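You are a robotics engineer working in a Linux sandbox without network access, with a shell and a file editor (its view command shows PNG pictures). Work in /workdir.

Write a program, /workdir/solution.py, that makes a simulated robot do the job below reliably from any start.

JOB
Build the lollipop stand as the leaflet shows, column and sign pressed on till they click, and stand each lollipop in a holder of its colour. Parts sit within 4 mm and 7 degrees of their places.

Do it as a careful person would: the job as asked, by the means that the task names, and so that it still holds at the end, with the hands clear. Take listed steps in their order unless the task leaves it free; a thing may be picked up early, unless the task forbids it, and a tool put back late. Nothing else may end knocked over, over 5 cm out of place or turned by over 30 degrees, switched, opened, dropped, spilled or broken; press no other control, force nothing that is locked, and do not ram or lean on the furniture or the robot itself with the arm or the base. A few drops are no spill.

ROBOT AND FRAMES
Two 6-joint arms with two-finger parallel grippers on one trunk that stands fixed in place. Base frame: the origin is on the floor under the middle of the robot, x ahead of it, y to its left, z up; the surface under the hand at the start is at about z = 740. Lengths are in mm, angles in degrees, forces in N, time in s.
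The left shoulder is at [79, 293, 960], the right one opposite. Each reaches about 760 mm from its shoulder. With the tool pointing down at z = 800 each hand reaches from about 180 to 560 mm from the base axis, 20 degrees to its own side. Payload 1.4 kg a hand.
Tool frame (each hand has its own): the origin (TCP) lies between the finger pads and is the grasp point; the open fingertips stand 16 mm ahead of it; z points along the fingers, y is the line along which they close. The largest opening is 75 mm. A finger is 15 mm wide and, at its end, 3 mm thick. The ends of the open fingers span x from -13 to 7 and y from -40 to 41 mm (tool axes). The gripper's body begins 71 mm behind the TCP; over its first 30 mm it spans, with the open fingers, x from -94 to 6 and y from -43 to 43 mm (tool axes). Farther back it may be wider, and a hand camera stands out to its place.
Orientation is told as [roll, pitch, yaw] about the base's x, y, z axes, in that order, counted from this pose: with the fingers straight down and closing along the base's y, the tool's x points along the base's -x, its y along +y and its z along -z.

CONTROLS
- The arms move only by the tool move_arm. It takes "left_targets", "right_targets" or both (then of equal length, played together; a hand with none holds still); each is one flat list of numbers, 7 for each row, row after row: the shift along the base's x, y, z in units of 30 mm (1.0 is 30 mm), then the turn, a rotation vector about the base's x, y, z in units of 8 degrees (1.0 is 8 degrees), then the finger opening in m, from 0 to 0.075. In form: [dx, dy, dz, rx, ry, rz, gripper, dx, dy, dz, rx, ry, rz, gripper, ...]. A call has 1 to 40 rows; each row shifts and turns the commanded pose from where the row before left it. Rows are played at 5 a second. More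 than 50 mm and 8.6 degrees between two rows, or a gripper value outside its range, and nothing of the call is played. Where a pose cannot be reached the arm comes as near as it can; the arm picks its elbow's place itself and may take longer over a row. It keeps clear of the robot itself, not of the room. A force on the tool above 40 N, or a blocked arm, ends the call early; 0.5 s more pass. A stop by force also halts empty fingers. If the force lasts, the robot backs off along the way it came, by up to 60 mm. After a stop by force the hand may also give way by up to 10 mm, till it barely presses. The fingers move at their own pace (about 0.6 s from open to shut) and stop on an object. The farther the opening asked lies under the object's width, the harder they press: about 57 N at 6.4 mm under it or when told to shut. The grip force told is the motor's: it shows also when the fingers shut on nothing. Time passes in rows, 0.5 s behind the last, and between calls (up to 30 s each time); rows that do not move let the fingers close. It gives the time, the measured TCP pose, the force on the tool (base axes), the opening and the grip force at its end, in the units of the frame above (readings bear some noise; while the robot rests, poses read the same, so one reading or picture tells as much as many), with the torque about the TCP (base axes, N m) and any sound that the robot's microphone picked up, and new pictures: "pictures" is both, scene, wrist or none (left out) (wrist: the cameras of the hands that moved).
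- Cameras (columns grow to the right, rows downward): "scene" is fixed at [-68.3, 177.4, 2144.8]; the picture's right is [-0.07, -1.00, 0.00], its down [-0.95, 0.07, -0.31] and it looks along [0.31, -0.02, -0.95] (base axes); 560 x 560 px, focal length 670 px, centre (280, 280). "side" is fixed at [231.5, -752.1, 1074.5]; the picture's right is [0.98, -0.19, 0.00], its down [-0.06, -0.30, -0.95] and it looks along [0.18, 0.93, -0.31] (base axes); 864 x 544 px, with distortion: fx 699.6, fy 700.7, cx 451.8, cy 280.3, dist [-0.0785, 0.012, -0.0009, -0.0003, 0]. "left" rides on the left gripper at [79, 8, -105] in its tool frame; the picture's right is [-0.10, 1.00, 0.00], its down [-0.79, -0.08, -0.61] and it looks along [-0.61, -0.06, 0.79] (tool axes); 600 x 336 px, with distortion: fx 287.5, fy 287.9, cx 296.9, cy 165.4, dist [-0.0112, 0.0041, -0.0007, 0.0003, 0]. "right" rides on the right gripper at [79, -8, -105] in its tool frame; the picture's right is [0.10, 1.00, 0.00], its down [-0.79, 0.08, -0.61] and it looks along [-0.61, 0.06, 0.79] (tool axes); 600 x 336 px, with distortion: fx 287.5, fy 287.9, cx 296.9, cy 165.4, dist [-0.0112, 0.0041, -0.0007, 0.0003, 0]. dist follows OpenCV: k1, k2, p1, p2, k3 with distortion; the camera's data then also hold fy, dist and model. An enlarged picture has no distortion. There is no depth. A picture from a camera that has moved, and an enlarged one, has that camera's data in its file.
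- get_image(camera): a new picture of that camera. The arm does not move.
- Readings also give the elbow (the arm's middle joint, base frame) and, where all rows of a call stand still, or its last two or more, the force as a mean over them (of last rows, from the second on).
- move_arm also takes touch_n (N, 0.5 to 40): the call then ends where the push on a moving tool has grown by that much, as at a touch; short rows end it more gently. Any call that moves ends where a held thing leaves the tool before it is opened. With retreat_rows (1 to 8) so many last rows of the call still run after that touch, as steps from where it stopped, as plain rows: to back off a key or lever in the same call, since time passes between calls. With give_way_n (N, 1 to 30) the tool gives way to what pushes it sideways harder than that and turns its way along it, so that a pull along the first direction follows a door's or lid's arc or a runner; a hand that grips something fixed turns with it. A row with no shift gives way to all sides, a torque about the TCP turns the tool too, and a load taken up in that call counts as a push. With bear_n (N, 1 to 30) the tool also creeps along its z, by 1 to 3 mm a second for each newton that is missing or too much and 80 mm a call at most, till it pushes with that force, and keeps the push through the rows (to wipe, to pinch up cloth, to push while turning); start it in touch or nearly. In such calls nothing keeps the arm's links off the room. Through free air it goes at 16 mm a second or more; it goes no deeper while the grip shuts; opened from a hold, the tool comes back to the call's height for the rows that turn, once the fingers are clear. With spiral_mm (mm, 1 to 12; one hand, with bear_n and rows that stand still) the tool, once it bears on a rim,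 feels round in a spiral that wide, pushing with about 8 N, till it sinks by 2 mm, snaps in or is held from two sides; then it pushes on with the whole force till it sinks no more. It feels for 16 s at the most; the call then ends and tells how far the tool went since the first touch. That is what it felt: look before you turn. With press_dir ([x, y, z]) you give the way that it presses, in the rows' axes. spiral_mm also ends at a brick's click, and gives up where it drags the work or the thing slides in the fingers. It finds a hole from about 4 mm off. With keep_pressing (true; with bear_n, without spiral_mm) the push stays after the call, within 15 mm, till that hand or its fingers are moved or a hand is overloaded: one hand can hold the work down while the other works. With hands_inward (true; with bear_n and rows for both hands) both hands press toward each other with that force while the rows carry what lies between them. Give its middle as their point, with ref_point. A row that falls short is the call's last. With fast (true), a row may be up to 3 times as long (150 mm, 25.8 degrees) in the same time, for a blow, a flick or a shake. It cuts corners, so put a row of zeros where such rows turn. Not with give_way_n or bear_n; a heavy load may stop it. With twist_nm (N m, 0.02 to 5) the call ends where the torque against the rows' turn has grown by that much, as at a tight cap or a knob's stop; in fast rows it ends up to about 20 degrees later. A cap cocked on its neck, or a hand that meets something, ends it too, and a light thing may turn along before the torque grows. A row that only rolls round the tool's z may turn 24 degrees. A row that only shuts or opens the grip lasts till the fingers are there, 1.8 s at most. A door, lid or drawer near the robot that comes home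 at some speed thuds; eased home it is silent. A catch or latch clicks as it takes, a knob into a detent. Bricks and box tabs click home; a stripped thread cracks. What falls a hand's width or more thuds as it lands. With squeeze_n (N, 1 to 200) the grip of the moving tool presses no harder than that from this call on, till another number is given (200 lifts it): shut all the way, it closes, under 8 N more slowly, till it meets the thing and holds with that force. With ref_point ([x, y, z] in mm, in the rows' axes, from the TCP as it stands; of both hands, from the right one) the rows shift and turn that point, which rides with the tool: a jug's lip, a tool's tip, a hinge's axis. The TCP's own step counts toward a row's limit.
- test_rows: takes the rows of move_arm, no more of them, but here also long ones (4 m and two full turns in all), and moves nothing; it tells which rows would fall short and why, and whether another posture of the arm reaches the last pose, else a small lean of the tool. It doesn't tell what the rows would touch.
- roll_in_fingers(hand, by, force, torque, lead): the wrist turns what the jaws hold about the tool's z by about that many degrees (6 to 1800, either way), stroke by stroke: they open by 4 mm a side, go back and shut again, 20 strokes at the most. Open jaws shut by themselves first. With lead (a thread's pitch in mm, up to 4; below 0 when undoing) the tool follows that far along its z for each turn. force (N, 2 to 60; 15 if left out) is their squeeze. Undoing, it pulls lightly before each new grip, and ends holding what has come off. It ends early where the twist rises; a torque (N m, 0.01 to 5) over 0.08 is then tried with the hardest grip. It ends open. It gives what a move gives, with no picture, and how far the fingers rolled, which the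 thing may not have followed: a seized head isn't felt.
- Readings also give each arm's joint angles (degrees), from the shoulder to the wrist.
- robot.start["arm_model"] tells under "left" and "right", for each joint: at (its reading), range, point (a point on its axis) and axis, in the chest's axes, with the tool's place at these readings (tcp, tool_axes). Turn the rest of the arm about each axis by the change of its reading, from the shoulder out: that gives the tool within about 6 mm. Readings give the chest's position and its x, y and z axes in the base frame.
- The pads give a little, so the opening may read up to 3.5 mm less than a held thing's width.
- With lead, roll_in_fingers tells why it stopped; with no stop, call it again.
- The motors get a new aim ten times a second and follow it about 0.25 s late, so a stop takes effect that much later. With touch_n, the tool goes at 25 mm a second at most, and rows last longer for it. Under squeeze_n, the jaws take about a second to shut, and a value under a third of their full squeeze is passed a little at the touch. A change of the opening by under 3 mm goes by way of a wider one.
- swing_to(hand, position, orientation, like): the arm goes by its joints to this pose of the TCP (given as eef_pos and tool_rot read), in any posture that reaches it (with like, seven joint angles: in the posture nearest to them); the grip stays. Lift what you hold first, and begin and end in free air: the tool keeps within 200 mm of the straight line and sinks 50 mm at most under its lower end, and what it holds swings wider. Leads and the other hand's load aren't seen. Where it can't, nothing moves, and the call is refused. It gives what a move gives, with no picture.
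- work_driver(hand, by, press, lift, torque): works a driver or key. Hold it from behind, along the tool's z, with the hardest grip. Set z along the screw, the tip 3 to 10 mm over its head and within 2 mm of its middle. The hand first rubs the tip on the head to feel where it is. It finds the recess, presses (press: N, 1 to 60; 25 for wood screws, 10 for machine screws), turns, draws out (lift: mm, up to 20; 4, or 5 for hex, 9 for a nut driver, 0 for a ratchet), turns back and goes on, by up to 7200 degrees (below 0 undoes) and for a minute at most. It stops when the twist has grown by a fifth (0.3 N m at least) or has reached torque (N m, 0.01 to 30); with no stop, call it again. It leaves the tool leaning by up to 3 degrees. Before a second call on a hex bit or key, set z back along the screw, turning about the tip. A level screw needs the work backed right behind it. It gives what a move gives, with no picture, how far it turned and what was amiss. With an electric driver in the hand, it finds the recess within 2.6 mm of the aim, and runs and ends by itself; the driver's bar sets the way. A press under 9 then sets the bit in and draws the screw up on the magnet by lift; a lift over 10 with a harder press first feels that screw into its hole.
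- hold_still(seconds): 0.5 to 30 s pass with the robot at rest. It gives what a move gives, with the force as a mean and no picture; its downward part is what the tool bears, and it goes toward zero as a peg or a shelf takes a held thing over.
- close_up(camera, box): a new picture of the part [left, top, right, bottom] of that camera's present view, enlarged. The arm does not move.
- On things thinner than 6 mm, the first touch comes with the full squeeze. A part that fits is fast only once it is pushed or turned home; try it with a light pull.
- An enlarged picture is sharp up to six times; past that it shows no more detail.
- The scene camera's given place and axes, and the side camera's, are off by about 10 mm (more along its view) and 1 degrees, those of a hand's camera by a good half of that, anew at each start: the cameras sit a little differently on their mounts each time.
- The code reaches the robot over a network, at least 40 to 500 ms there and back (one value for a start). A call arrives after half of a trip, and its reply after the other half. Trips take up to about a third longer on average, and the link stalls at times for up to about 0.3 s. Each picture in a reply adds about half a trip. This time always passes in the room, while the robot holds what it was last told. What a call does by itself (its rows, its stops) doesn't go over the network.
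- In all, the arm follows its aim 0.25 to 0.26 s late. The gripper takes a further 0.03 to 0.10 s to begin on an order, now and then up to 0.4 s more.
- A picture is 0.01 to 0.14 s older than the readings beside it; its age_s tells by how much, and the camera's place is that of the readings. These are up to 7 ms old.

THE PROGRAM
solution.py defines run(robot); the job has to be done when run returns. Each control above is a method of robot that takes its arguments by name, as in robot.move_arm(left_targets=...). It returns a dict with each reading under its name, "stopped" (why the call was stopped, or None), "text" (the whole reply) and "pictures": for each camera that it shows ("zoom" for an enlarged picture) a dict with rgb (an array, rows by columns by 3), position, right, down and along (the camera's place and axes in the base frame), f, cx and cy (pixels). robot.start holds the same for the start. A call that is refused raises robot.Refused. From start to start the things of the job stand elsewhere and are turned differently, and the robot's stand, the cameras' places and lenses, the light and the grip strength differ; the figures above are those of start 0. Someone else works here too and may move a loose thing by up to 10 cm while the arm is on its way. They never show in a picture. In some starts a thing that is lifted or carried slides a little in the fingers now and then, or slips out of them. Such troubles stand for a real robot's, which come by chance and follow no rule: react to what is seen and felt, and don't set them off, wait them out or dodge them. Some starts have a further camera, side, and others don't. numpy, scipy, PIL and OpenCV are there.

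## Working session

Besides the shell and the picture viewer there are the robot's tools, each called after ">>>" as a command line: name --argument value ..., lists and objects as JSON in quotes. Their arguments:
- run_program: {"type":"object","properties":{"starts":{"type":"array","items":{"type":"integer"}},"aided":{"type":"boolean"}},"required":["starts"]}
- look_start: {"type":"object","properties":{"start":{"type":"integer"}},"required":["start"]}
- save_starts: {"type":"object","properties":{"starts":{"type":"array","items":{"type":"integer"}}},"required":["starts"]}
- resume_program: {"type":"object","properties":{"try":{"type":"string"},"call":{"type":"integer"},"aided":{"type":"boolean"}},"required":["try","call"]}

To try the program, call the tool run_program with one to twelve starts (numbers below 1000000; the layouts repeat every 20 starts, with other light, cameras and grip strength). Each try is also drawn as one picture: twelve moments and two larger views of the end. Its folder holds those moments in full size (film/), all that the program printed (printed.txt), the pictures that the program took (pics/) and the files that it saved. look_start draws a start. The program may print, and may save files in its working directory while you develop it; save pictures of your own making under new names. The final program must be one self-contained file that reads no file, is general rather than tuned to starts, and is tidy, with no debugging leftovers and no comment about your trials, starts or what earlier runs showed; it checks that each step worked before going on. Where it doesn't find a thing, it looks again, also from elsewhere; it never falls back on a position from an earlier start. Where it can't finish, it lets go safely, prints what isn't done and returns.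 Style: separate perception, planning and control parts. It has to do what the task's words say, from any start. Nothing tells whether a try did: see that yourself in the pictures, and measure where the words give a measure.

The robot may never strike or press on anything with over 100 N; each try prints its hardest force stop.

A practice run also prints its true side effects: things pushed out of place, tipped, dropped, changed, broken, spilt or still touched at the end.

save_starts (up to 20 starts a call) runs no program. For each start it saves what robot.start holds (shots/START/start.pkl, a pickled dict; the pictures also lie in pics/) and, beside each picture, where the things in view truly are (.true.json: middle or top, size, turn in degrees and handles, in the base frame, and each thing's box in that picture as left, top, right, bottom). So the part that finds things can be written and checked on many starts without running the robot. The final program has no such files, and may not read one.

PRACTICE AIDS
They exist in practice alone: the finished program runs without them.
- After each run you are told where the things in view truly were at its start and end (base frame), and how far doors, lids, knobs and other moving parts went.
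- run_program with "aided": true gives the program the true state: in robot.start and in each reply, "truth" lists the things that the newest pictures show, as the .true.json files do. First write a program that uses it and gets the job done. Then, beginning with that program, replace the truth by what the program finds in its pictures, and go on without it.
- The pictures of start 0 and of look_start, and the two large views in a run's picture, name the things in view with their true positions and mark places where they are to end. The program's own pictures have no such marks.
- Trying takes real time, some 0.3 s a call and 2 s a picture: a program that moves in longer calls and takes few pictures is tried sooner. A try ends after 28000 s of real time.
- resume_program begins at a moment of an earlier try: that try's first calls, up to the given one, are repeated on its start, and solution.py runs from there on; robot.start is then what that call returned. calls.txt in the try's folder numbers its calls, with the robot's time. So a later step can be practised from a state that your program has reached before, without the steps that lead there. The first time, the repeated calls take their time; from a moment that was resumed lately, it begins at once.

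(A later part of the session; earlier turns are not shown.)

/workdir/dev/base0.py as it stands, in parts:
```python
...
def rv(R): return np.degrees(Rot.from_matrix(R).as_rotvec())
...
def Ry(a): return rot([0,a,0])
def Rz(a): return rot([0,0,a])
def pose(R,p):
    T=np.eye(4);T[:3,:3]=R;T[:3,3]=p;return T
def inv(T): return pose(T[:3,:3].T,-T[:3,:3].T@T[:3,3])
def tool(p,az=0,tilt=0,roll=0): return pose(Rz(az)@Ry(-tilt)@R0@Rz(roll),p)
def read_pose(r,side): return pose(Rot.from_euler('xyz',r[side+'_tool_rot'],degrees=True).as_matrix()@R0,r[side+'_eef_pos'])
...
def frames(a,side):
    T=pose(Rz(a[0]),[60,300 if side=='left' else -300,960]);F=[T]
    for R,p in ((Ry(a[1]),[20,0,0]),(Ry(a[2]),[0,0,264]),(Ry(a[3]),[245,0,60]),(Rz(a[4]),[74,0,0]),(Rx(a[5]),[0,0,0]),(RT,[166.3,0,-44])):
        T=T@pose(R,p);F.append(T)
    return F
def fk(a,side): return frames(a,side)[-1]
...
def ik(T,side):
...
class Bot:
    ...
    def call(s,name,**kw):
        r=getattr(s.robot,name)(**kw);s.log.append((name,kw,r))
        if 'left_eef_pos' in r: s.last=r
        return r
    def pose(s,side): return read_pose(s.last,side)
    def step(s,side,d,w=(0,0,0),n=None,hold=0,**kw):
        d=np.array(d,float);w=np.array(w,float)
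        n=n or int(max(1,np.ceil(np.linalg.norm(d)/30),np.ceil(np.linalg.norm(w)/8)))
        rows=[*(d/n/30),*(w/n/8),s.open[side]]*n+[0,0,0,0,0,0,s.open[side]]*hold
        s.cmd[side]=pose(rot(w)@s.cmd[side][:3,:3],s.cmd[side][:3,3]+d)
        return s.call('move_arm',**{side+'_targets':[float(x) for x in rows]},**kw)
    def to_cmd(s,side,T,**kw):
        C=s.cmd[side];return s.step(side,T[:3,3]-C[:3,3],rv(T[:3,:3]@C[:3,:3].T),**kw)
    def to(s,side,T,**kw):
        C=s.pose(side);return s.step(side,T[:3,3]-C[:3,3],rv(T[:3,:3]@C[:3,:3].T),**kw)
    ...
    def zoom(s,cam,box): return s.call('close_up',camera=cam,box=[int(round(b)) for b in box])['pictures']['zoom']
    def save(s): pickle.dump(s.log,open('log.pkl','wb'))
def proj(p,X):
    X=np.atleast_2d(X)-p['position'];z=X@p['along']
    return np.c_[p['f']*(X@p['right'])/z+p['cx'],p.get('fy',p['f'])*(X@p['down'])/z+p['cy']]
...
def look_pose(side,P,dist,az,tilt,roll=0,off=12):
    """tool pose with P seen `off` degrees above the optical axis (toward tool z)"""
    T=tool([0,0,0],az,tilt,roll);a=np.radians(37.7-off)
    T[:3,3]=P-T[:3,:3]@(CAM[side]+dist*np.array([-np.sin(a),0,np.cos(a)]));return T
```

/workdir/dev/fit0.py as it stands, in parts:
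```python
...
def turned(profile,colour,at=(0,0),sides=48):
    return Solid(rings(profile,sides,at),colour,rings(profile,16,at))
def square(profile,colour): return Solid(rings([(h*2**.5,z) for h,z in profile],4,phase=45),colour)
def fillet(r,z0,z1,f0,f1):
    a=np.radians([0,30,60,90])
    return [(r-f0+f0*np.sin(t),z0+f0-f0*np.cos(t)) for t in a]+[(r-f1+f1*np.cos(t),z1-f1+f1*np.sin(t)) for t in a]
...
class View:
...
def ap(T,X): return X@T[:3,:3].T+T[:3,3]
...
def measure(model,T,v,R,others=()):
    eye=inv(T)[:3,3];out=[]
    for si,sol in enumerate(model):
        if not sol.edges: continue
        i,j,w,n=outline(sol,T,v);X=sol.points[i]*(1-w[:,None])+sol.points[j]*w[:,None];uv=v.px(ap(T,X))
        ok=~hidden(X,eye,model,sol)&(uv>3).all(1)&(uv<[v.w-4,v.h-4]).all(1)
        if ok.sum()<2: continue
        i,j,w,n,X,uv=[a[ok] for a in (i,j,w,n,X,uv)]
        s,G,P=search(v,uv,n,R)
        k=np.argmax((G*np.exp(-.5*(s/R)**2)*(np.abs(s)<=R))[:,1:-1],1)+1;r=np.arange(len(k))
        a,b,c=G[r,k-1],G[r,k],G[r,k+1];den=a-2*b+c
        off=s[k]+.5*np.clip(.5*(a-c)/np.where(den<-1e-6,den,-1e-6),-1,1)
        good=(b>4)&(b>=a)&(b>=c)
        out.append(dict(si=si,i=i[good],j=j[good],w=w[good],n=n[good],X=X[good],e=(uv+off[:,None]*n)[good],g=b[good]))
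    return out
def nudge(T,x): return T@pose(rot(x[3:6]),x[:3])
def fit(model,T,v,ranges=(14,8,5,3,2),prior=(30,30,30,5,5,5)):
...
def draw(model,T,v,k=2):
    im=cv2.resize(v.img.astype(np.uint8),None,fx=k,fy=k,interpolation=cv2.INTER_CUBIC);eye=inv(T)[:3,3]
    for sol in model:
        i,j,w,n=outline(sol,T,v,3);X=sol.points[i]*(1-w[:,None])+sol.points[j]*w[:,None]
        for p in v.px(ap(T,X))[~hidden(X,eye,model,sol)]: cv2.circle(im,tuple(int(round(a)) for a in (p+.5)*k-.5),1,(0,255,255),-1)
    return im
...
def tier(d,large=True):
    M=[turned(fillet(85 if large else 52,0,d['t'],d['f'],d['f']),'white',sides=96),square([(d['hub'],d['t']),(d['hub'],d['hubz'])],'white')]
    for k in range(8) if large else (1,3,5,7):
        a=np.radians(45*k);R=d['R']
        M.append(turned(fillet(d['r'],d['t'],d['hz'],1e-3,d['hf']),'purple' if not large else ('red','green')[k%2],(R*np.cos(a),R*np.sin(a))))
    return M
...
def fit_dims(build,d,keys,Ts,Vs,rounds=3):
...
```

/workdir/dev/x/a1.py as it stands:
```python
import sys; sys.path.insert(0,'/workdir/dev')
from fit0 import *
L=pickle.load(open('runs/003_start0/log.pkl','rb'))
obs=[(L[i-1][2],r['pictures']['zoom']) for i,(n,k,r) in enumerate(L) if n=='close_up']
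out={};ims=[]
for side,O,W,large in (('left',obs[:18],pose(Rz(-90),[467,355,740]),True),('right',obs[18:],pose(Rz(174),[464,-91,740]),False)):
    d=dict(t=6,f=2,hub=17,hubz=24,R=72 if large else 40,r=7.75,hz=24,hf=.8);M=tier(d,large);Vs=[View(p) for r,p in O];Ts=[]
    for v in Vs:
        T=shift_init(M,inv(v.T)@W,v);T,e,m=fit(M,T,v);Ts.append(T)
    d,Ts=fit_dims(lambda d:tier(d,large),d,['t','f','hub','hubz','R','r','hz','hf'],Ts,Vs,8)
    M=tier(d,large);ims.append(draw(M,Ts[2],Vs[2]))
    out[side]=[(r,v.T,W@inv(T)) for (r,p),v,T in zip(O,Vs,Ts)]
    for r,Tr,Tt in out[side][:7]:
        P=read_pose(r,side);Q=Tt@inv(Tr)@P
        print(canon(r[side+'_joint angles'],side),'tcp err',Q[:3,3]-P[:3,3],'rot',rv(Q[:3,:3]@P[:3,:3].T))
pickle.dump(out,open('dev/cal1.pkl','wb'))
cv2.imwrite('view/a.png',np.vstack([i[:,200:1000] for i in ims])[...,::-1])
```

View /workdir/view/a.png

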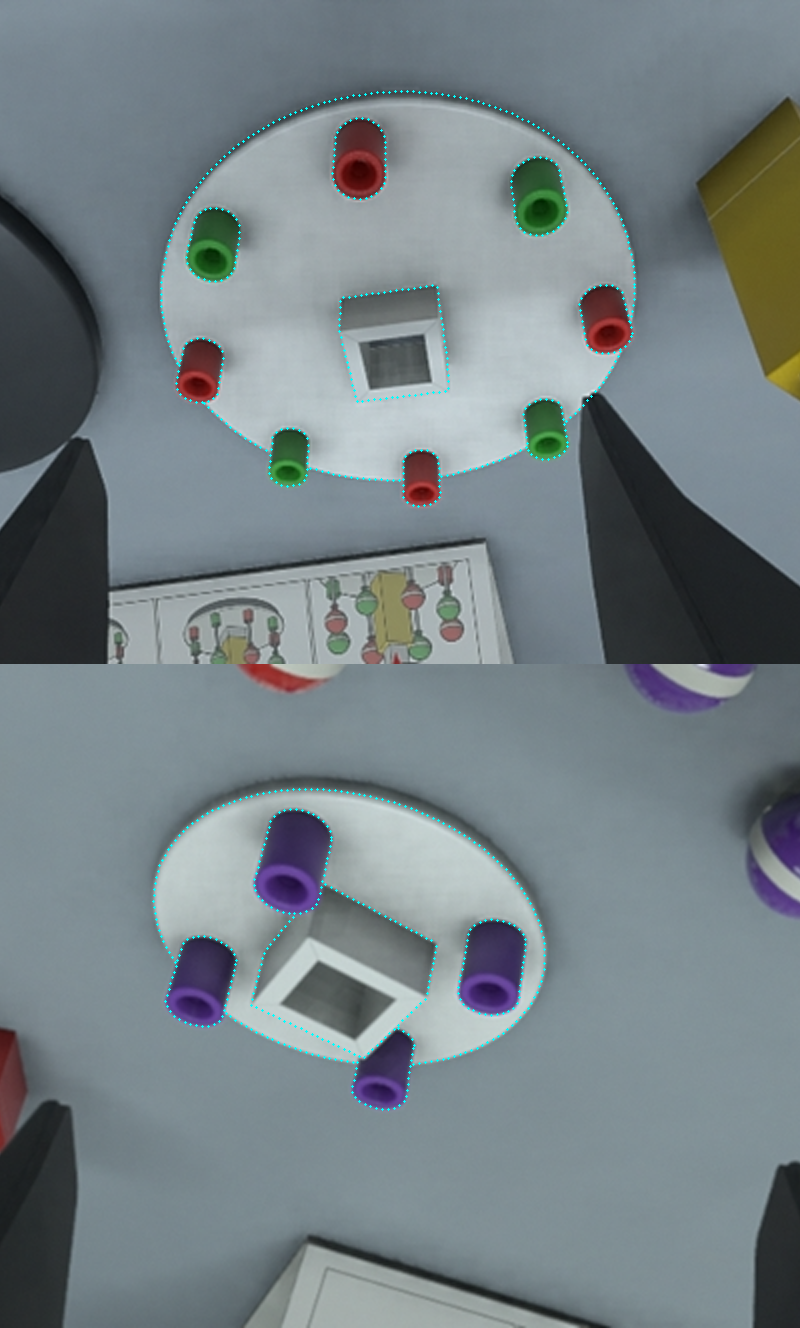

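```bash
cd /workdir; python3 - <<'E'
import re
s=open('dev/fit0.py').read()
s=s.replace("        if ok.sum()<2: continue\n","        if getattr(sol,'far',False): ok&=((X[:,:2]*(eye[:2]-X[:,:2])).sum(1)<0)\n        if ok.sum()<2: continue\n")
s=s.replace("    for k in range(8) if large","    M[0].far=True\n    for k in range(8) if large")
open('dev/fit0.py','w').write(s)
s=open('dev/x/a1.py').read()
s=s.replace("R=72 if","R=73 if").replace("r=7.75,hz=24,hf=.8","r=7.5,hz=24,hf=.1").replace("['t','f','hub','hubz','R','r','hz','hf'],Ts,Vs,8","['f','hub','hubz','r','hz'],Ts,Vs,5").replace("out[side][:7]","out[side][:0]")
open('dev/x/a1.py','w').write(s)
E
python3 dev/x/a1.py; cat > dev/x/a2.py <<'E'
import sys; sys.path.insert(0,'/workdir/dev')
from fit0 import *
from scipy.optimize import least_squares
out=pickle.load(open('dev/cal1.pkl','rb'))
MASS=[(1,[0,0,132],1.47),(2,[122,0,40],.98),(3,[50,0,10],.47),(4,[10,0,0],.4),(5,[80,0,0],.7)]
AX=[2,1,1,1,2,0]
def grav(a,side):
    F=frames(a,side);tau=np.zeros(6)
    for l,c,m in MASS:
        p=ap(F[l],np.array(c,float))
        for j in range(l+1): tau[j]+=F[j][:3,AX[j]]@np.cross((p-F[j][:3,3])/1000,[0,0,-9.81*m])
    return tau
for side,O in out.items():
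    A=[ik(read_pose(r,side),side) for r,_,_ in O];G=[grav(a,side) for a in A]
    prev=[A[0]]+A[:-1];D=[np.sign(a-b) for a,b in zip(A,prev)]
    Mt=inv(read_pose(O[0][0],side))@O[0][1]
    A=[ik(Tr@inv(Mt),side) for r,Tr,_ in O]
    def res(x,use):
        R=[]
        for (r,Tr,Tt),a,g,d in zip(O,A,G,D):
            q=a+x[:6]*use[0]+x[6:12]*g*use[1]+x[12:18]*d*use[2]
            C=nudge(fk(q,side),x[18:24]*use[3])@Mt
            Wd=pose(np.eye(3),[467,355 if side=='left' else -91,740]);Tt2=Wd@pose(Rz(x[27]),x[24:27])@inv(Wd)@Tt
            Qa=C@inv(Mt);Qb=Tt2@inv(Mt)
            Pt=Wd[:3,3]+[0,0,15]
            R+=[(ap(C@inv(Tt2),Pt)-Pt)/.3,rv(Qa[:3,:3]@Qb[:3,:3].T)/.1]
        return np.r_[np.concatenate(R),x/np.r_[[2]*6,[.3]*6,[.5]*6,[5]*3,[2]*3,.4,.4,.3,.4]]
    for use in ([0,0,0,1],[1,0,0,0],[1,0,0,1],[1,1,0,1],[1,0,1,1],[1,1,1,1]):
        s=least_squares(res,np.zeros(28),args=(use,));r=s.fun[:-28].reshape(-1,6)
        print(side,use,'rms mm',(r[:,:3]*.3).std(0),'deg',(r[:,3:]*.1).std(0))
        if use[0] and use[3]: print('    off',s.x[:6],'cmp',s.x[6:12],'bl',s.x[12:18],'mount',s.x[18:24],'obj',s.x[24:])
    print(np.array(G).mean(0),np.array(G).std(0))
E
python3 dev/x/a2.py | sed 's/  */ /g'
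```

```text
{'f': 2.37, 'hub': 17.01, 'hubz': 23.29, 'r': 7.62, 'hz': 23.97} med res 0.102
{'f': 2.25, 'hub': 17.03, 'hubz': 23.63, 'r': 7.57, 'hz': 24.05} med res 0.104
left [0, 0, 0, 1] rms mm [1.29 1.77 1.62] deg [0.47 0.25 0.14]
left [1, 0, 0, 0] rms mm [1.1 1.77 0.52] deg [0.1 0.26 0.17]
left [1, 0, 0, 1] rms mm [0.57 0.76 0.32] deg [0.07 0.12 0.13]
 off [-0.11 -0.32 1.21 0. 0.33 -0.32] cmp [ 0. 0. -0. -0. 0. -0.] bl [ 0. 0. 0. 0. 0. -0.] mount [-3.9 2.24 -3.93 0.37 0.15 -0.6 ] obj [-2.95 -0.4 -0.05 -0.02]
left [1, 1, 0, 1] rms mm [0.43 0.77 0.35] deg [0.06 0.09 0.13]
 off [-0.13 0.21 0.18 0.45 0.37 -0.3 ] cmp [ 0. -0.03 0.04 0.35 -0.14 0. ] bl [-0. -0. -0. -0. 0. 0.] mount [-3.81 2.21 -2.09 0.38 0.13 -0.58] obj [-1.33 -0.17 -0.08 -0.08]
left [1, 0, 1, 1] rms mm [0.51 0.28 0.27] deg [0.08 0.08 0.04]
 off [-0.15 -0.09 0.84 0.12 0.34 -0.31] cmp [-0. 0. 0. -0. -0. -0.] bl [-0.11 -0.09 -0.04 -0.04 0.03 0. ] mount [-3.4 2.25 -3.82 0.37 0.16 -0.59] obj [-2.24 -0.29 -0.04 -0.09]
left [1, 1, 1, 1] rms mm [0.4 0.3 0.25] deg [0.06 0.07 0.03]
 off [-0.16 0.3 -0.05 0.44 0.38 -0.29] cmp [ 0. -0.02 0.06 0.28 -0.15 0. ] bl [-0.12 -0.06 -0.01 -0.01 0.01 -0. ] mount [-3.24 2.26 -2.51 0.37 0.14 -0.57] obj [-1.15 -0.13 -0.08 -0.13]
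[ 0. 7.35 5.28 0.22 0.07 -0. ] [0. 1.8 0.19 0.2 0.13 0. ]
right [0, 0, 0, 1] rms mm [1.32 1.05 1.89] deg [0.49 0.47 0.16]
right [1, 0, 0, 0] rms mm [1.34 1.48 0.6 ] deg [0.08 0.16 0.14]
right [1, 0, 0, 1] rms mm [0.42 0.57 0.55] deg [0.14 0.08 0.12]
 off [ 0.17 -0.1 0.32 -1.48 0.63 -1.82] cmp [-0. 0. -0. 0. 0. -0.] bl [ 0. -0. 0. -0. 0. 0.] mount [ 1.31 2.51 -4.41 -0.17 -0.25 -2.12] obj [ 3.32 1.63 -0.11 0.49]
right [1, 1, 0, 1] rms mm [0.46 0.57 0.34] deg [0.08 0.15 0.13]
 off [ 0.18 -1.34 1.38 -1.6 0.63 -1.8 ] cmp [-0. 0.08 -0.09 0.37 0.56 0. ] bl [ 0. 0. 0. 0. -0. -0.] mount [ 1.26 2.45 -3.53 -0.17 -0.19 -2.1 ] obj [1.46 0.68 0.08 0.46]
right [1, 0, 1, 1] rms mm [0.27 0.42 0.5 ] deg [0.13 0.1 0.11]
 off [ 0.16 -0.02 0.21 -1.51 0.66 -1.78] cmp [ 0. 0. -0. 0. -0. 0.] bl [-0.06 0.08 0.07 0.02 0.05 0.04] mount [ 1.96 2.92 -4.67 -0.16 -0.17 -2.14] obj [ 3.17 1.55 -0. 0.43]
right [1, 1, 1, 1] rms mm [0.27 0.39 0.3 ] deg [0.1 0.13 0.1 ]
 off [ 0.21 -1.29 2.07 -1.62 0.63 -1.75] cmp [ 0. 0.08 -0.24 0.5 0.94 0. ] bl [-0.04 -0.06 -0.05 -0.05 0.07 0.04] mount [ 1.89 2.68 -3.58 -0.19 -0.18 -2.08] obj [1.35 0.63 0.13 0.41]
[ 0. 7.43 5.44 0.39 -0.02 -0. ] [0. 2. 0.17 0.22 0.09 0. ]
```

```bash
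cd /workdir; cat > dev/x/e2.py <<'E'
def run(robot):
    b=Bot(robot);rng=np.random.default_rng(1);out={}
    sidecam=robot.start['pictures']['side']
    def shot(tag,side,P,rad):
        p=b.last['pictures'][side];uv=proj(p,P)[0];R=rad/np.linalg.norm(P-p['position'])*287+8
        out.setdefault(tag,[]).append((b.last,side,b.zoom(side,[max(0,uv[0]-R*1.5),max(0,uv[1]-R),min(600,uv[0]+R*1.5),min(336,uv[1]+R)])))
    b.to_cmd('left',tool([300,300,1000]))
    for az,tilt,op in ((-11,0,.075),(79,0,.075),(79,0,0),(-101,0,.025),(-60,0,.025)):
        T=tool([370,-260,900],az,tilt);b.open['right']=op
        if ik(T,'right') is None: print('no',az);continue
        b.to_cmd('right',T,hold=4)
        uv=proj(sidecam,T[:3,3]+[0,0,130])[0]
        out.setdefault('hand',[]).append((b.last,'right',b.zoom('side',[uv[0]-250,max(0,uv[1]-200),min(864,uv[0]+250),uv[1]+220])))
    b.to_cmd('right',tool([370,-260,900]))
    for side in ('right','left'):
        for op in (.075,.045,.025,0):
            b.open[side]=op;b.step(side,[0,0,0],hold=4,pictures='wrist')
            out.setdefault('tips',[]).append((b.last,side,b.zoom(side,[200,90,400,200])))
        b.open[side]=.075
    for tag,side,P,rad,dist,zmin in (('sign','right',[588,-174,802],70,(260,330),900),('pop','right',[341,-138,748],52,(200,260),800),('base','left',[455,175,760],85,(260,340),860),('column','left',[429,482,806],75,(260,340),905)):
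        P=np.array(P,float);k=0
        while k<7:
            base=np.array([60,300 if side=='left' else -300]);az0=np.degrees(np.arctan2(*(P[:2]-base)[::-1]))
            T=look_pose(side,P,rng.uniform(*dist),az0+rng.uniform(-55,55),rng.uniform(-10,40),rng.uniform(-15,15),off=rng.uniform(10,14))
            if ik(T,side) is None or T[2,3]<zmin: continue
            k+=1;b.to_cmd(side,T,hold=2,pictures='wrist');shot(tag,side,P,rad)
        b.to_cmd(side,tool([300,300 if side=='left' else -300,980]))
    pickle.dump(out,open('out.pkl','wb'));b.save()
E
cat dev/base0.py dev/x/e2.py > solution.py
cat >> dev/fit0.py <<'E'
def mont(ims,cols,name,scale=1):
    h=max(i.shape[0] for i in ims);w=max(i.shape[1] for i in ims);n=-(-len(ims)//cols);M=np.zeros((n*h,cols*w,3),np.uint8)
    for k,i in enumerate(ims): M[k//cols*h:k//cols*h+i.shape[0],k%cols*w:k%cols*w+i.shape[1]]=i
    cv2.imwrite(name,cv2.resize(M,None,fx=scale,fy=scale,interpolation=cv2.INTER_AREA)[...,::-1])
E
```

```text
(no output)
```

>>> run_program --starts '[0]'

```text
start 0: the program ran to its end; ended at 120 s after 88 calls; force stops 0; side effects: none; picture: runs/004_start0/film.png
truly, at the start (base frame, mm): large stand tier middle [467.0, 355.0, 752.0], turned -90.0 degrees; small stand tier middle [464.0, -91.0, 752.0], turned 174.0 degrees; cherry lollipop middle [341.0, -138.0, 748.0], turned -92.0 degrees; apple lollipop middle [266.0, 191.0, 748.0], turned -76.0 degrees; cherry lollipop middle [316.0, 525.0, 748.0], turned -82.0 degrees; apple lollipop middle [268.0, 605.0, 748.0], turned -78.0 degrees; cherry lollipop middle [272.0, 70.0, 748.0], turned -118.0 degrees; apple lollipop middle [274.0, 471.0, 748.0], turned -91.0 degrees; cherry lollipop middle [312.0, -197.0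, 748.0], turned -91.0 degrees; apple lollipop middle [350.0, -271.0, 748.0], turned -74.0 degrees; grape lollipop middle [304.0, -73.0, 748.0], turned -87.0 degrees; grape lollipop middle [291.0, 338.0, 748.0], turned -56.0 degrees; grape lollipop middle [335.0, -20.0, 748.0], turned -87.0 degrees; grape lollipop middle [263.0, 417.0, 748.0], turned -81.0 degrees; stand column middle [429.0, 482.0, 806.0], turned 46.0 degrees; stand sign middle [588.0, -174.0, 802.0], turned 106.0 degrees
truly, at the end (base frame, mm): large stand tier middle [467.0, 355.0, 752.0], turned -90.0 degrees; small stand tier middle [464.0, -91.0, 752.0], turned 174.0 degrees; cherry lollipop middle [341.0, -138.0, 748.0], turned -92.0 degrees; apple lollipop middle [266.0, 191.0, 748.0], turned -76.0 degrees; cherry lollipop middle [316.0, 525.0, 748.0], turned -82.0 degrees; apple lollipop middle [268.0, 605.0, 748.0], turned -78.0 degrees; cherry lollipop middle [272.0, 70.0, 748.0], turned -118.0 degrees; apple lollipop middle [274.0, 471.0, 748.0], turned -91.0 degrees; cherry lollipop middle [312.0, -197.0, 748.0], turned -91.0 degrees; apple lollipop middle [350.0, -271.0, 748.0], turned -74.0 degrees; grape lollipop middle [304.0, -73.0, 748.0], turned -87.0 degrees; grape lollipop middle [291.0, 338.0, 748.0], turned -56.0 degrees; grape lollipop middle [335.0, -20.0, 748.0], turned -87.0 degrees; grape lollipop middle [263.0, 417.0, 748.0], turned -81.0 degrees; stand column middle [429.0, 482.0, 806.0], turned 46.0 degrees; stand sign middle [588.0, -174.0, 802.0], turned 106.0 degrees
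```

```bash
cd /workdir; cat > dev/x/v.py <<'E'
import sys; sys.path.insert(0,'/workdir/dev')
from fit0 import *
o=pickle.load(open('runs/004_start0/out.pkl','rb'))
ims=[]
for r,side,p in o['hand'][:4]:
    im=p['rgb'].copy();im=(255*(im/255)**.6).astype(np.uint8);T=read_pose(r,side)
    ims.append(im[:,100:764].copy())
mont(ims,2,'view/a.png',1.2)
mont([(255*(p['rgb']/255)**.6).astype(np.uint8) for r,s,p in o['tips']],4,'view/b.png',.75)
E
python3 dev/x/v.py
```

```text
(no output)
```

View /workdir/view/a.png

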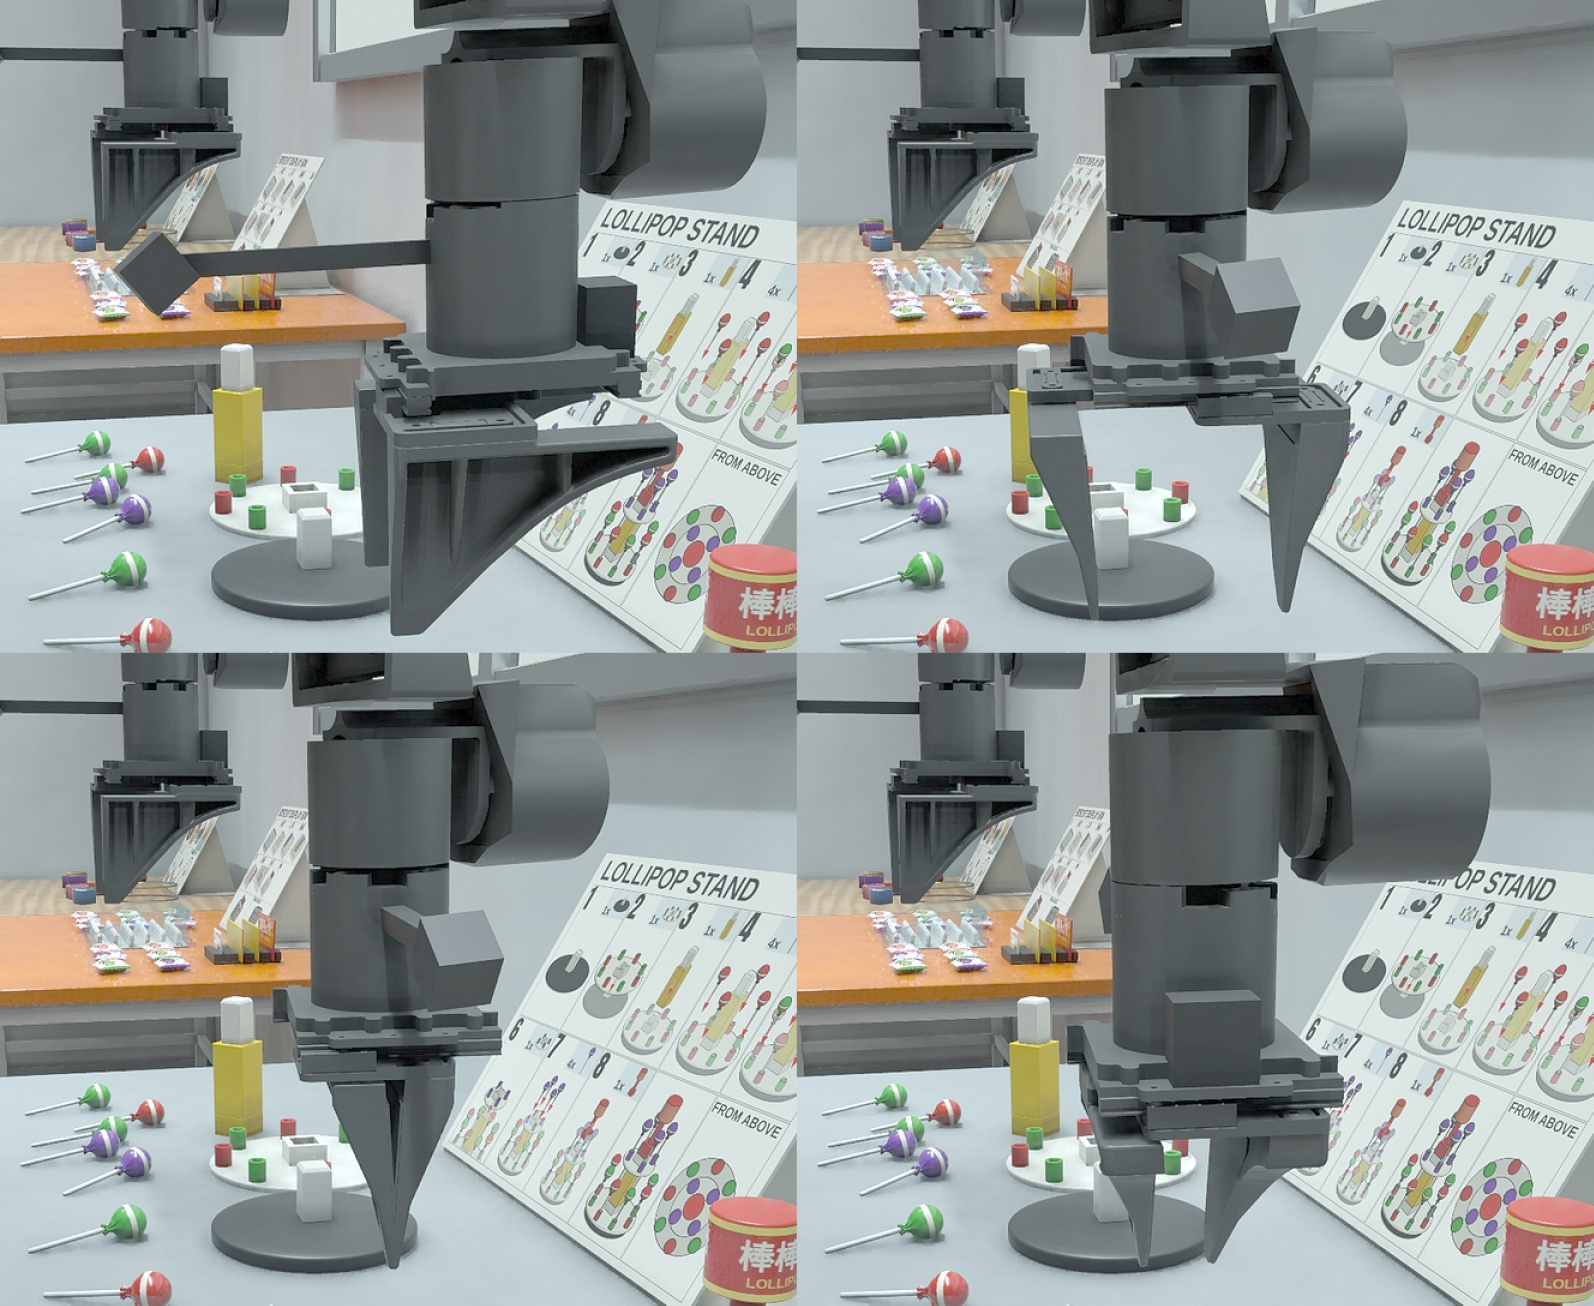

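View /workdir/view/b.png

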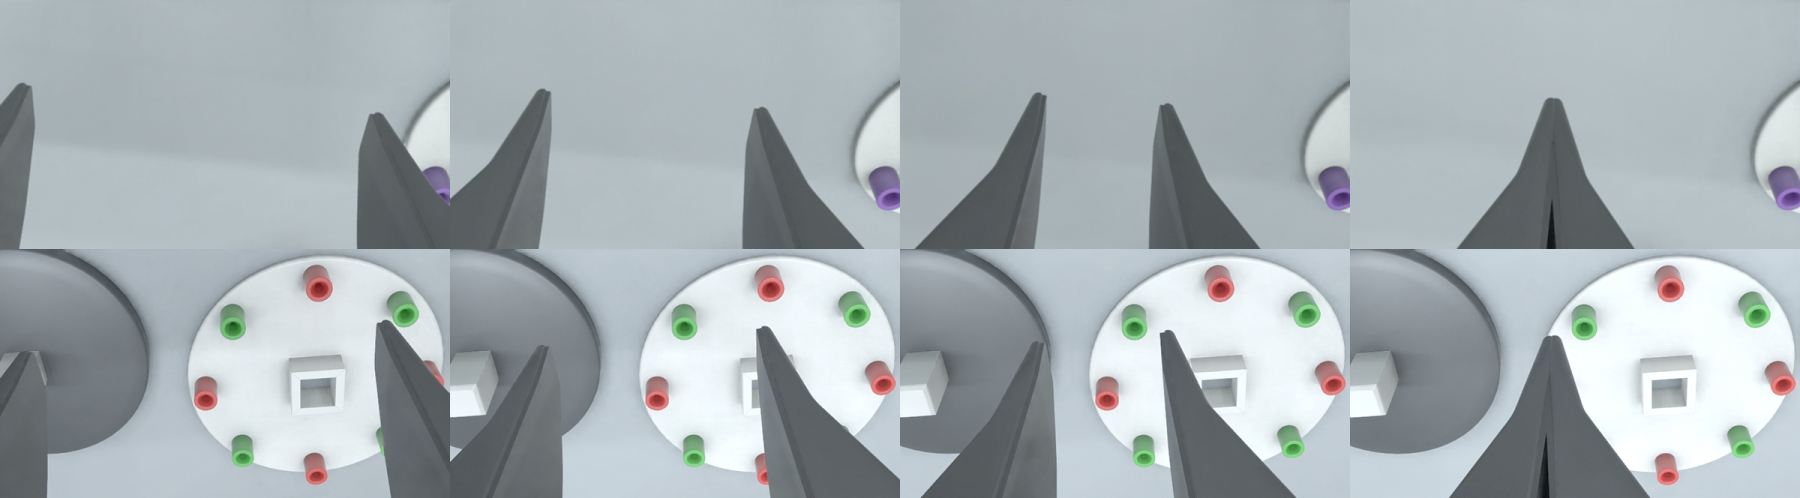

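```bash
cd /workdir; cat >> dev/x/a2.py <<'E'
    cal=globals().setdefault('cal',{});cal[side]=(s.x,Mt)
pickle.dump(cal,open('dev/cal1x.pkl','wb'))
E
python3 dev/x/a2.py >/dev/null; cat > dev/x/a3.py <<'E'
import sys; sys.path.insert(0,'/workdir/dev')
from fit0 import *
exec(open('dev/x/a2.py').read().split('for side,O')[0].split("out=pickle")[1].split('\n',1)[1])
cal=pickle.load(open('dev/cal1x.pkl','rb'))
o=pickle.load(open('runs/004_start0/out.pkl','rb'))
def cam(side,v):
    x,Mt=cal[side];a=ik(v.T@inv(Mt),side)
    Wd=pose(np.eye(3),[467,355 if side=='left' else -91,740])
    return inv(Wd@pose(Rz(x[27]),x[24:27])@inv(Wd))@nudge(fk(a+x[:6]+x[6:12]*grav(a,side),side),x[18:24])@Mt
def base(d): return [turned(fillet(d['R'],0,d['t'],d['f'],d['f']),'dark',sides=96),square([(d['p'],d['t']),(d['p'],d['h']-d['c']),(d['p']-d['cw'],d['h'])],'white')]
def column(d): return [square([(d['w'],0),(d['w'],d['t'])],'yellow'),square([(d['p'],d['t']),(d['p'],132-d['c']),(d['p']-d['cw'],132)],'white')]
def sign(d): return [square([(d['w'],0),(d['w'],d['t'])],'red'),turned([(d['r'],d['t']),(d['r'],d['z'])],'red'),turned(fillet(d['R'],d['z'],124,.1,d['f']),'red')]
def pop(d):
    a=np.radians(np.arange(-88,89,4))
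    return [turned(list(zip(d['R']*np.cos(a),d['R']*np.sin(a))),'red'),turned([(d['r']-d['c'],-d['L']),(d['r'],-d['L']+d['c']),(d['r'],-22)],'white',sides=24)]
ims=[]
for tag,build,d,keys,W in (('base',base,dict(R=75,t=14,f=2,p=11,h=54,c=3,cw=2),['t','f','p','h','c','cw'],pose(Rz(-8),[448,180,740])),
   ('column',column,dict(w=17,t=92,p=11,c=3,cw=2),['w','t','p','c','cw'],pose(Rz(46),[429,482,740])),
   ('sign',sign,dict(w=17,t=24,r=10,z=84,R=23,f=2),['w','t','r','z','R','f'],pose(Rz(106),[588,-174,740])),
   ('pop',pop,dict(R=12.5,r=2.25,L=80.5,c=.7),['r','L','c'],pose(Rz(-2)@Ry(82.5),[341+34,-139,752.5]))):
    M=build(d);Vs=[View(p) for r,s,p in o[tag]];Cs=[cam(s,v) for (r,s,p),v in zip(o[tag],Vs)];Ts=[]
    if tag=='base':
        best=[]
        for dx in (-10,0,10):
          for dy in (-10,0,10):
            T,e,m=fit(M[:1],inv(Cs[0])@pose(np.eye(3),[dx,dy,0])@W,Vs[0],ranges=(25,14,8,4),prior=(30,30,.01,.01,.01,.01));best.append((e,Cs[0]@T))
        W[:3,3]=min(best,key=lambda b:b[0])[1][:3,3];print('base at',W[:3,3])
    for v,C in zip(Vs,Cs):
        T=inv(C)@W
        if tag=='pop': T,e,m=fit(M,T,v,prior=(3,3,3,.3,.3,.001))
        else: T,e,m=fit(M,T,v,ranges=(10,6,4,3,2),prior=(1,1,.3,.1,.1,2))
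        Ts.append(T)
    if tag!='pop': d,Ts=fit_dims(build,d,keys,Ts,Vs,6)
    M=build(d);ims+=[draw(M,Ts[k],Vs[k],2)[:,250:950] for k in (1,3)]
    for C,T in zip(Cs[:5],Ts): print('   ',(C@T)[:3,3],(C@T)[:3,2], np.degrees(np.arctan2((C@T)[1,0],(C@T)[0,0])).round(1))
mont(ims,4,'view/a.png',.65)
E
python3 dev/x/a3.py
```

```text
base at [437.13 167.66 740.11]
{'t': 17.55, 'f': 4.78, 'p': 10.64, 'h': 57.75, 'c': 2.01, 'cw': 1.88} med res 0.086
    [431.66 168.44 747.82] [0.01 0.   1.  ] -0.4
    [435.21 171.99 747.73] [-0.  0.  1.] 0.9
    [431.34 171.59 746.48] [0. 0. 1.] -3.6
    [429.58 165.02 743.93] [0.03 0.02 1.  ] -2.2
    [433.18 171.93 747.76] [ 0. -0.  1.] 0.5
{'w': 16.73, 't': 89.91, 'p': 10.78, 'c': 3.16, 'cw': 2.09} med res 0.093
    [426.31 482.49 741.13] [ 0. -0.  1.] 46.1
    [428.51 482.41 740.41] [ 0.01 -0.01  1.  ] 45.9
    [428.27 483.65 740.49] [ 0.01 -0.    1.  ] 46.3
    [428.02 480.53 742.03] [-0.   -0.01  1.  ] 46.0
    [425.   482.14 741.04] [ 0.   -0.01  1.  ] 46.5
{'w': 16.89, 't': 24.85, 'r': 8.79, 'z': 86.75, 'R': 23.09, 'f': 2.15} med res 0.077
    [ 587.64 -172.8   738.39] [0. 0. 1.] 106.4
    [ 588.03 -173.06  739.53] [0.01 0.   1.  ] 106.3
    [ 588.47 -172.97  739.18] [ 0.01 -0.    1.  ] 106.2
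    [ 588.75 -175.58  738.38] [0. 0. 1.] 106.0
    [ 587.59 -173.54  739.56] [0. 0. 1.] 106.3
    [ 379.42 -134.87  746.29] [ 0.99 -0.03  0.15] -2.0
    [ 379.31 -132.96  745.06] [ 0.99 -0.06  0.16] -2.1
    [ 386.2  -137.03  743.51] [ 0.99 -0.03  0.17] -2.0
    [ 373.21 -138.6   748.27] [ 0.99 -0.04  0.16] -2.0
    [ 385.32 -136.2   735.89] [ 0.98 -0.02  0.17] -2.0
```

View /workdir/view/a.png

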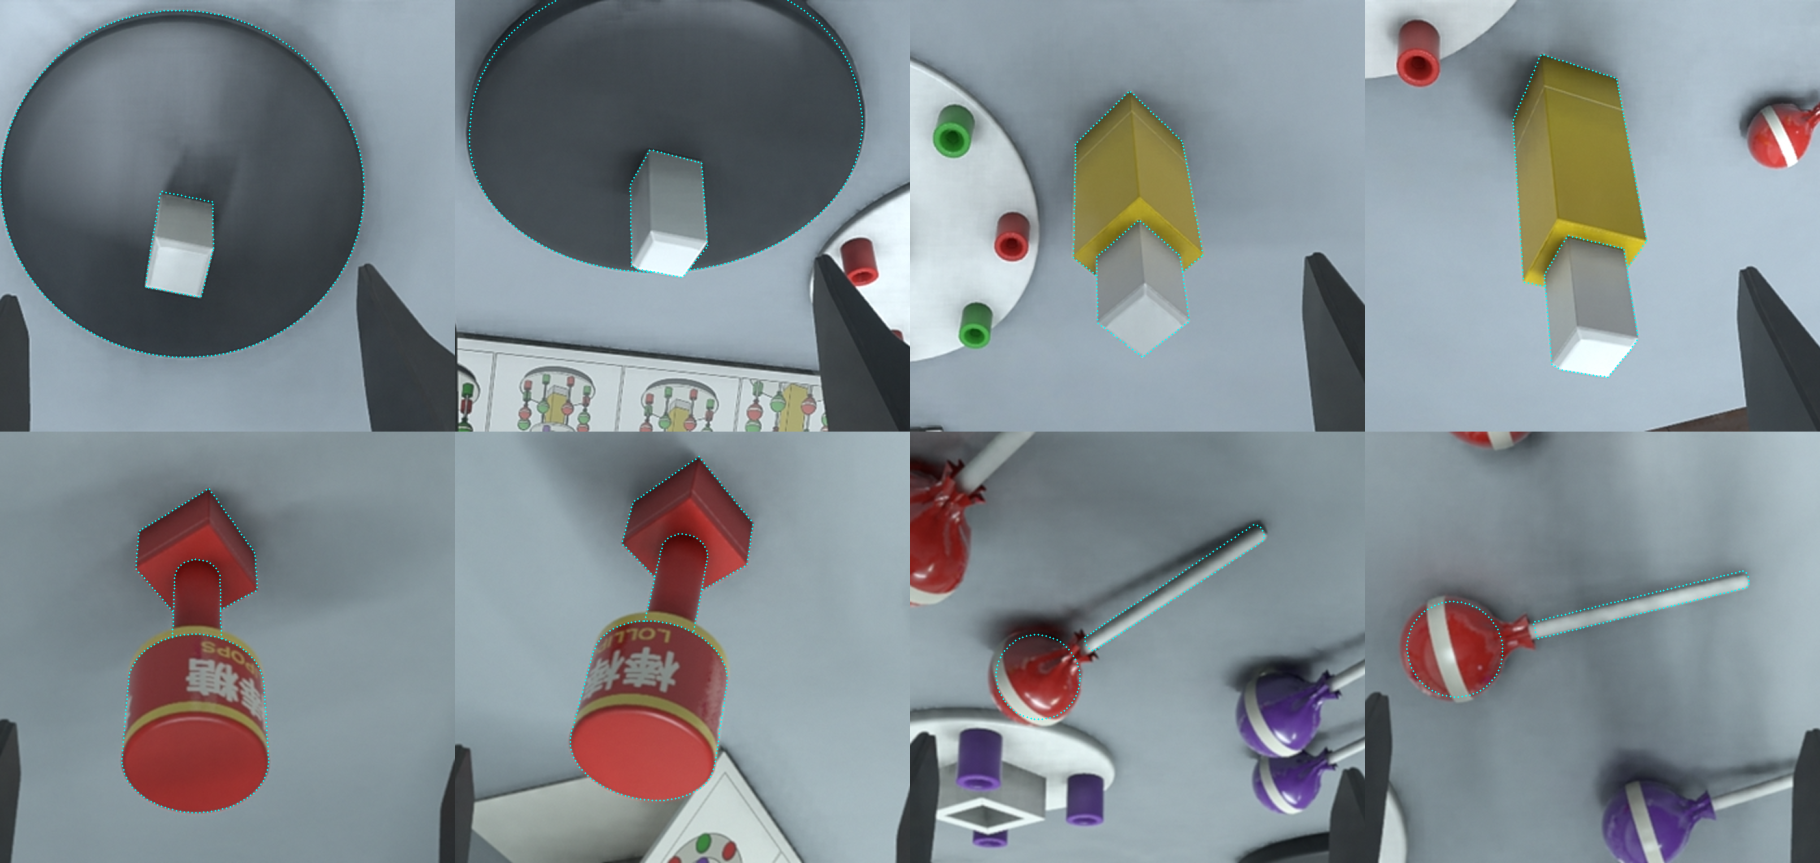

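```bash
cd /workdir; cat > dev/x/e3.py <<'E'
def run(robot):
    b=Bot(robot);out=[];side='right'
    def rep(tag,pic=True):
        r=b.last
        if pic:
            p=b.zoom(side,[200,10,400,200]);out.append((tag,b.last,p));tr=b.log[-1][2]['truth']
            P=b.pose(side);t=min([t for t in tr if 'cherry' in t['name']],key=lambda t:np.linalg.norm(t['centre']-P[:3,3]))
            tt=(t['centre'],t['yaw'],t['tilt'])
        else: tt=''
        print(tag,b.pose(side)[:3,3],r[side+'_tool_rot'],'F',r[side+'_wrist_force'],'op',r[side+'_opening'],r[side+'_grip_force'],r['stopped'],r['clock'],tt)
    def at(ball,tilt):
        T=tool([0,0,0],-2-3.6,tilt-1.5);T[:3,3]=np.array(ball)+[3,-1.5,2.]-T[:3,:3]@[-3,0,6.5];return T
    def go(T,**kw):
        b.to_cmd(side,T,**kw)
    B=np.array([375,-139,752.5]);b.open[side]=.05
    go(at(B+[0,0,40],0));b.to(side,at(B+[0,0,40],0));rep('above')
    b.to(side,at(B+[0,0,4],0));b.to(side,at(B,0));rep('down')
    b.open[side]=0;b.step(side,[0,0,0],squeeze_n=10);rep('shut10')
    go(at(B+[-40,0,120],0));rep('lift')
    for sq in (4,2,1):
        b.step(side,[0,0,0],hold=10,squeeze_n=sq);rep('sq%d'%sq)
    for sq in (4,15,60):
        b.step(side,[0,0,0],hold=4,squeeze_n=sq);rep('sq%d'%sq,False)
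        k={4:0,15:1,60:2}[sq]
        go(at(B+[-40,0,60],20+10*k));rep('tilt')
        go(at(B+[-40,0,14],20+10*k),n=8);rep('press')
        go(at(B+[-40,0,60],20+10*k));rep('up')
    go(at(B+[0,0,60],10));go(at(B+[0,0,18],10));b.open[side]=.05;b.step(side,[0,0,0]);print(b.last['text'][-300:]);go(at(B+[0,0,160],0))
    go(tool([300,-300,980]))
    side='left';b.open[side]=0
    go(tool([395,168,850],0,0));go(tool([395,168,792],0,0));rep('by post',False)
    for k in range(6):
        b.step(side,[6,0,0]);rep('push',False)
    b.step(side,[-36,0,0]);b.step(side,[0,0,100]);go(tool([300,300,980]));b.call('get_image',camera='scene')
    pickle.dump(out,open('out.pkl','wb'));b.save()
E
cat dev/base0.py dev/x/e3.py > solution.py
```

```text
(no output)
```

>>> run_program --starts '[0]' --aided true

```text
start 0: the program ran to its end; ended at 59 s after 54 calls; force stops 0; side effects: none; picture: runs/005_start0/film.png
truly, at the start (base frame, mm): large stand tier middle [467.0, 355.0, 752.0], turned -90.0 degrees; small stand tier middle [464.0, -91.0, 752.0], turned 174.0 degrees; cherry lollipop middle [341.0, -138.0, 748.0], turned -92.0 degrees; apple lollipop middle [266.0, 191.0, 748.0], turned -76.0 degrees; cherry lollipop middle [316.0, 525.0, 748.0], turned -82.0 degrees; apple lollipop middle [268.0, 605.0, 748.0], turned -78.0 degrees; cherry lollipop middle [272.0, 70.0, 748.0], turned -118.0 degrees; apple lollipop middle [274.0, 471.0, 748.0], turned -91.0 degrees; cherry lollipop middle [312.0, -197.0, 748.0], turned -91.0 degrees; apple lollipop middle [350.0, -271.0, 748.0], turned -74.0 degrees; grape lollipop middle [304.0, -73.0, 748.0], turned -87.0 degrees; grape lollipop middle [291.0, 338.0, 748.0], turned -56.0 degrees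; grape lollipop middle [335.0, -20.0, 748.0], turned -87.0 degrees; grape lollipop middle [263.0, 417.0, 748.0], turned -81.0 degrees; stand column middle [429.0, 482.0, 806.0], turned 46.0 degrees; stand sign middle [588.0, -174.0, 802.0], turned 106.0 degrees
truly, at the end (base frame, mm): large stand tier middle [467.0, 355.0, 752.0], turned -90.0 degrees; small stand tier middle [464.0, -91.0, 752.0], turned 174.0 degrees; cherry lollipop middle [337.0, -140.0, 748.0], turned -87.0 degrees; apple lollipop middle [266.0, 191.0, 748.0], turned -76.0 degrees; cherry lollipop middle [316.0, 525.0, 748.0], turned -82.0 degrees; apple lollipop middle [268.0, 605.0, 748.0], turned -78.0 degrees; cherry lollipop middle [272.0, 70.0, 748.0], turned -118.0 degrees; apple lollipop middle [274.0, 471.0, 748.0], turned -91.0 degrees; cherry lollipop middle [312.0, -197.0, 748.0], turned -91.0 degrees; apple lollipop middle [350.0, -271.0, 748.0], turned -74.0 degrees; grape lollipop middle [304.0, -73.0, 748.0], turned -87.0 degrees; grape lollipop middle [291.0, 338.0, 748.0], turned -56.0 degrees; grape lollipop middle [335.0, -20.0, 748.0], turned -87.0 degrees; grape lollipop middle [263.0, 417.0, 748.0], turned -81.0 degrees; stand column middle [429.0, 482.0, 806.0], turned 46.0 degrees; stand sign middle [588.0, -174.0, 802.0], turned 106.0 degrees
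, -5.5] F [0.1, -0.5, -1.4] op 24.6 5.9 None 15.6 ([301.0, -138.0, 865.0], -92.0, 82)
sq1 [ 334.6 -140.7  877.4] [-0.2, 2.0, -5.6] F [3.7, 2.1, -1.5] op 24.6 6.2 None 18.6 ([301.0, -137.0, 866.0], -92.0, 82)
sq4 [ 333.7 -139.8  877.4] [-0.4, 2.0, -5.5] F [0.9, 0.4, -0.9] op 24.6 6.1 None 20.5 
tilt [ 333.7 -139.1  817.9] [-0.2, -17.7, -5.1] F [2.9, 2.3, -0.3] op 24.6 5.3 None 21.7 ([305.0, -137.0, 798.0], -92.0, 63)
press [ 337.  -136.9  777.7] [0.9, -19.1, -5.8] F [0.2, -0.7, 3.0] op 24.8 5.6 None 24.2 ([308.0, -135.0, 760.0], -91.0, 66)
up [ 331.2 -140.8  814.3] [0.0, -17.9, -5.5] F [0.2, -0.2, -2.8] op 24.8 5.4 None 25.4 ([301.0, -139.0, 797.0], -91.0, 67)
sq15 [ 330.7 -140.8  814.2] [-0.1, -17.9, -5.5] F [-0.5, -1.1, -1.1] op 24.6 15.0 None 27.3 
tilt [ 331.4 -140.9  815.2] [-0.2, -27.7, -5.3] F [4.8, 3.5, -1.3] op 24.6 15.0 None 28.5 ([305.0, -139.0, 794.0], -92.0, 58)
press [ 337.9 -136.5  778.3] [1.1, -29.4, -6.1] F [0.0, -0.9, 3.7] op 24.6 14.6 None 30.9 ([310.0, -136.0, 761.0], -90.0, 65)
up [ 328.7 -142.6  814. ] [-0.3, -28.0, -5.4] F [0.6, -0.5, -2.6] op 24.6 15.3 None 32.2 ([300.0, -142.0, 797.0], -90.0, 66)
sq60 [ 328.6 -142.7  814.2] [-0.4, -28.0, -5.3] F [0.0, -0.4, -2.0] op 23.8 54.0 None 34.0 
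tilt [ 329.4 -141.6  814.5] [-0.3, -37.7, -5.4] F [3.8, 5.2, -2.7] op 23.8 54.7 None 35.1 ([304.0, -141.0, 794.0], -90.0, 57)
press [ 337.2 -136.1  778.3] [1.0, -39.5, -6.0] F [-0.9, -0.1, 6.7] op 23.8 54.3 None 37.6 ([310.0, -137.0, 762.0], -88.0, 64)
up [ 329.2 -143.7  812.8] [-0.8, -38.1, -4.9] F [1.1, 0.0, -2.5] op 23.8 54.4 None 39.0 ([301.0, -144.0, 796.0], -88.0, 65)
ht_opening: 50.1
right_grip_force: 0.0
right_joint angles: [25.5, 32.3, 0.0, 110.4, 29.5, 94.7, 31.0]
right_elbow: [203.3, -233.7, 1185.6]
right joints allow a turn about the tool's z of: [90.0, -150.0]
chest position: [0.2, 0.1, 960.0]
chest axes: [[1.0, 0.0, 0.0], [0.0, 1.0, 0.0], [0.0, 0.0, 1.0]]
by post [398.  168.8 796.8] [0.1, -0.7, 0.0] F [-0.5, -0.3, 1.4] op 0.0 44.6 None 49.1 
push [399.6 169.3 793.5] [0.3, -0.2, 0.1] F [-3.8, 0.6, 1.2] op 0.0 44.5 None 50.0 
push [401.6 169.2 793.9] [0.5, 0.7, 0.0] F [-5.3, 1.9, 1.6] op 0.0 43.5 None 50.9 
push [401.9 169.4 794.4] [0.8, 1.9, -0.2] F [-7.1, 1.5, 1.8] op 0.0 43.4 None 51.7 
push [401.8 169.5 794.9] [0.9, 3.2, -0.3] F [-9.1, 2.2, 1.5] op 0.0 44.1 None 52.6 
push [402.  169.7 795.4] [1.0, 4.5, -0.3] F [-9.1, 2.0, 1.3] op 0.0 43.3 None 53.4 
push [402.3 169.8 795.9] [1.2, 5.8, -0.4] F [-10.3, 1.4, 0.6] op 0.0 44.3 None 54.3
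```

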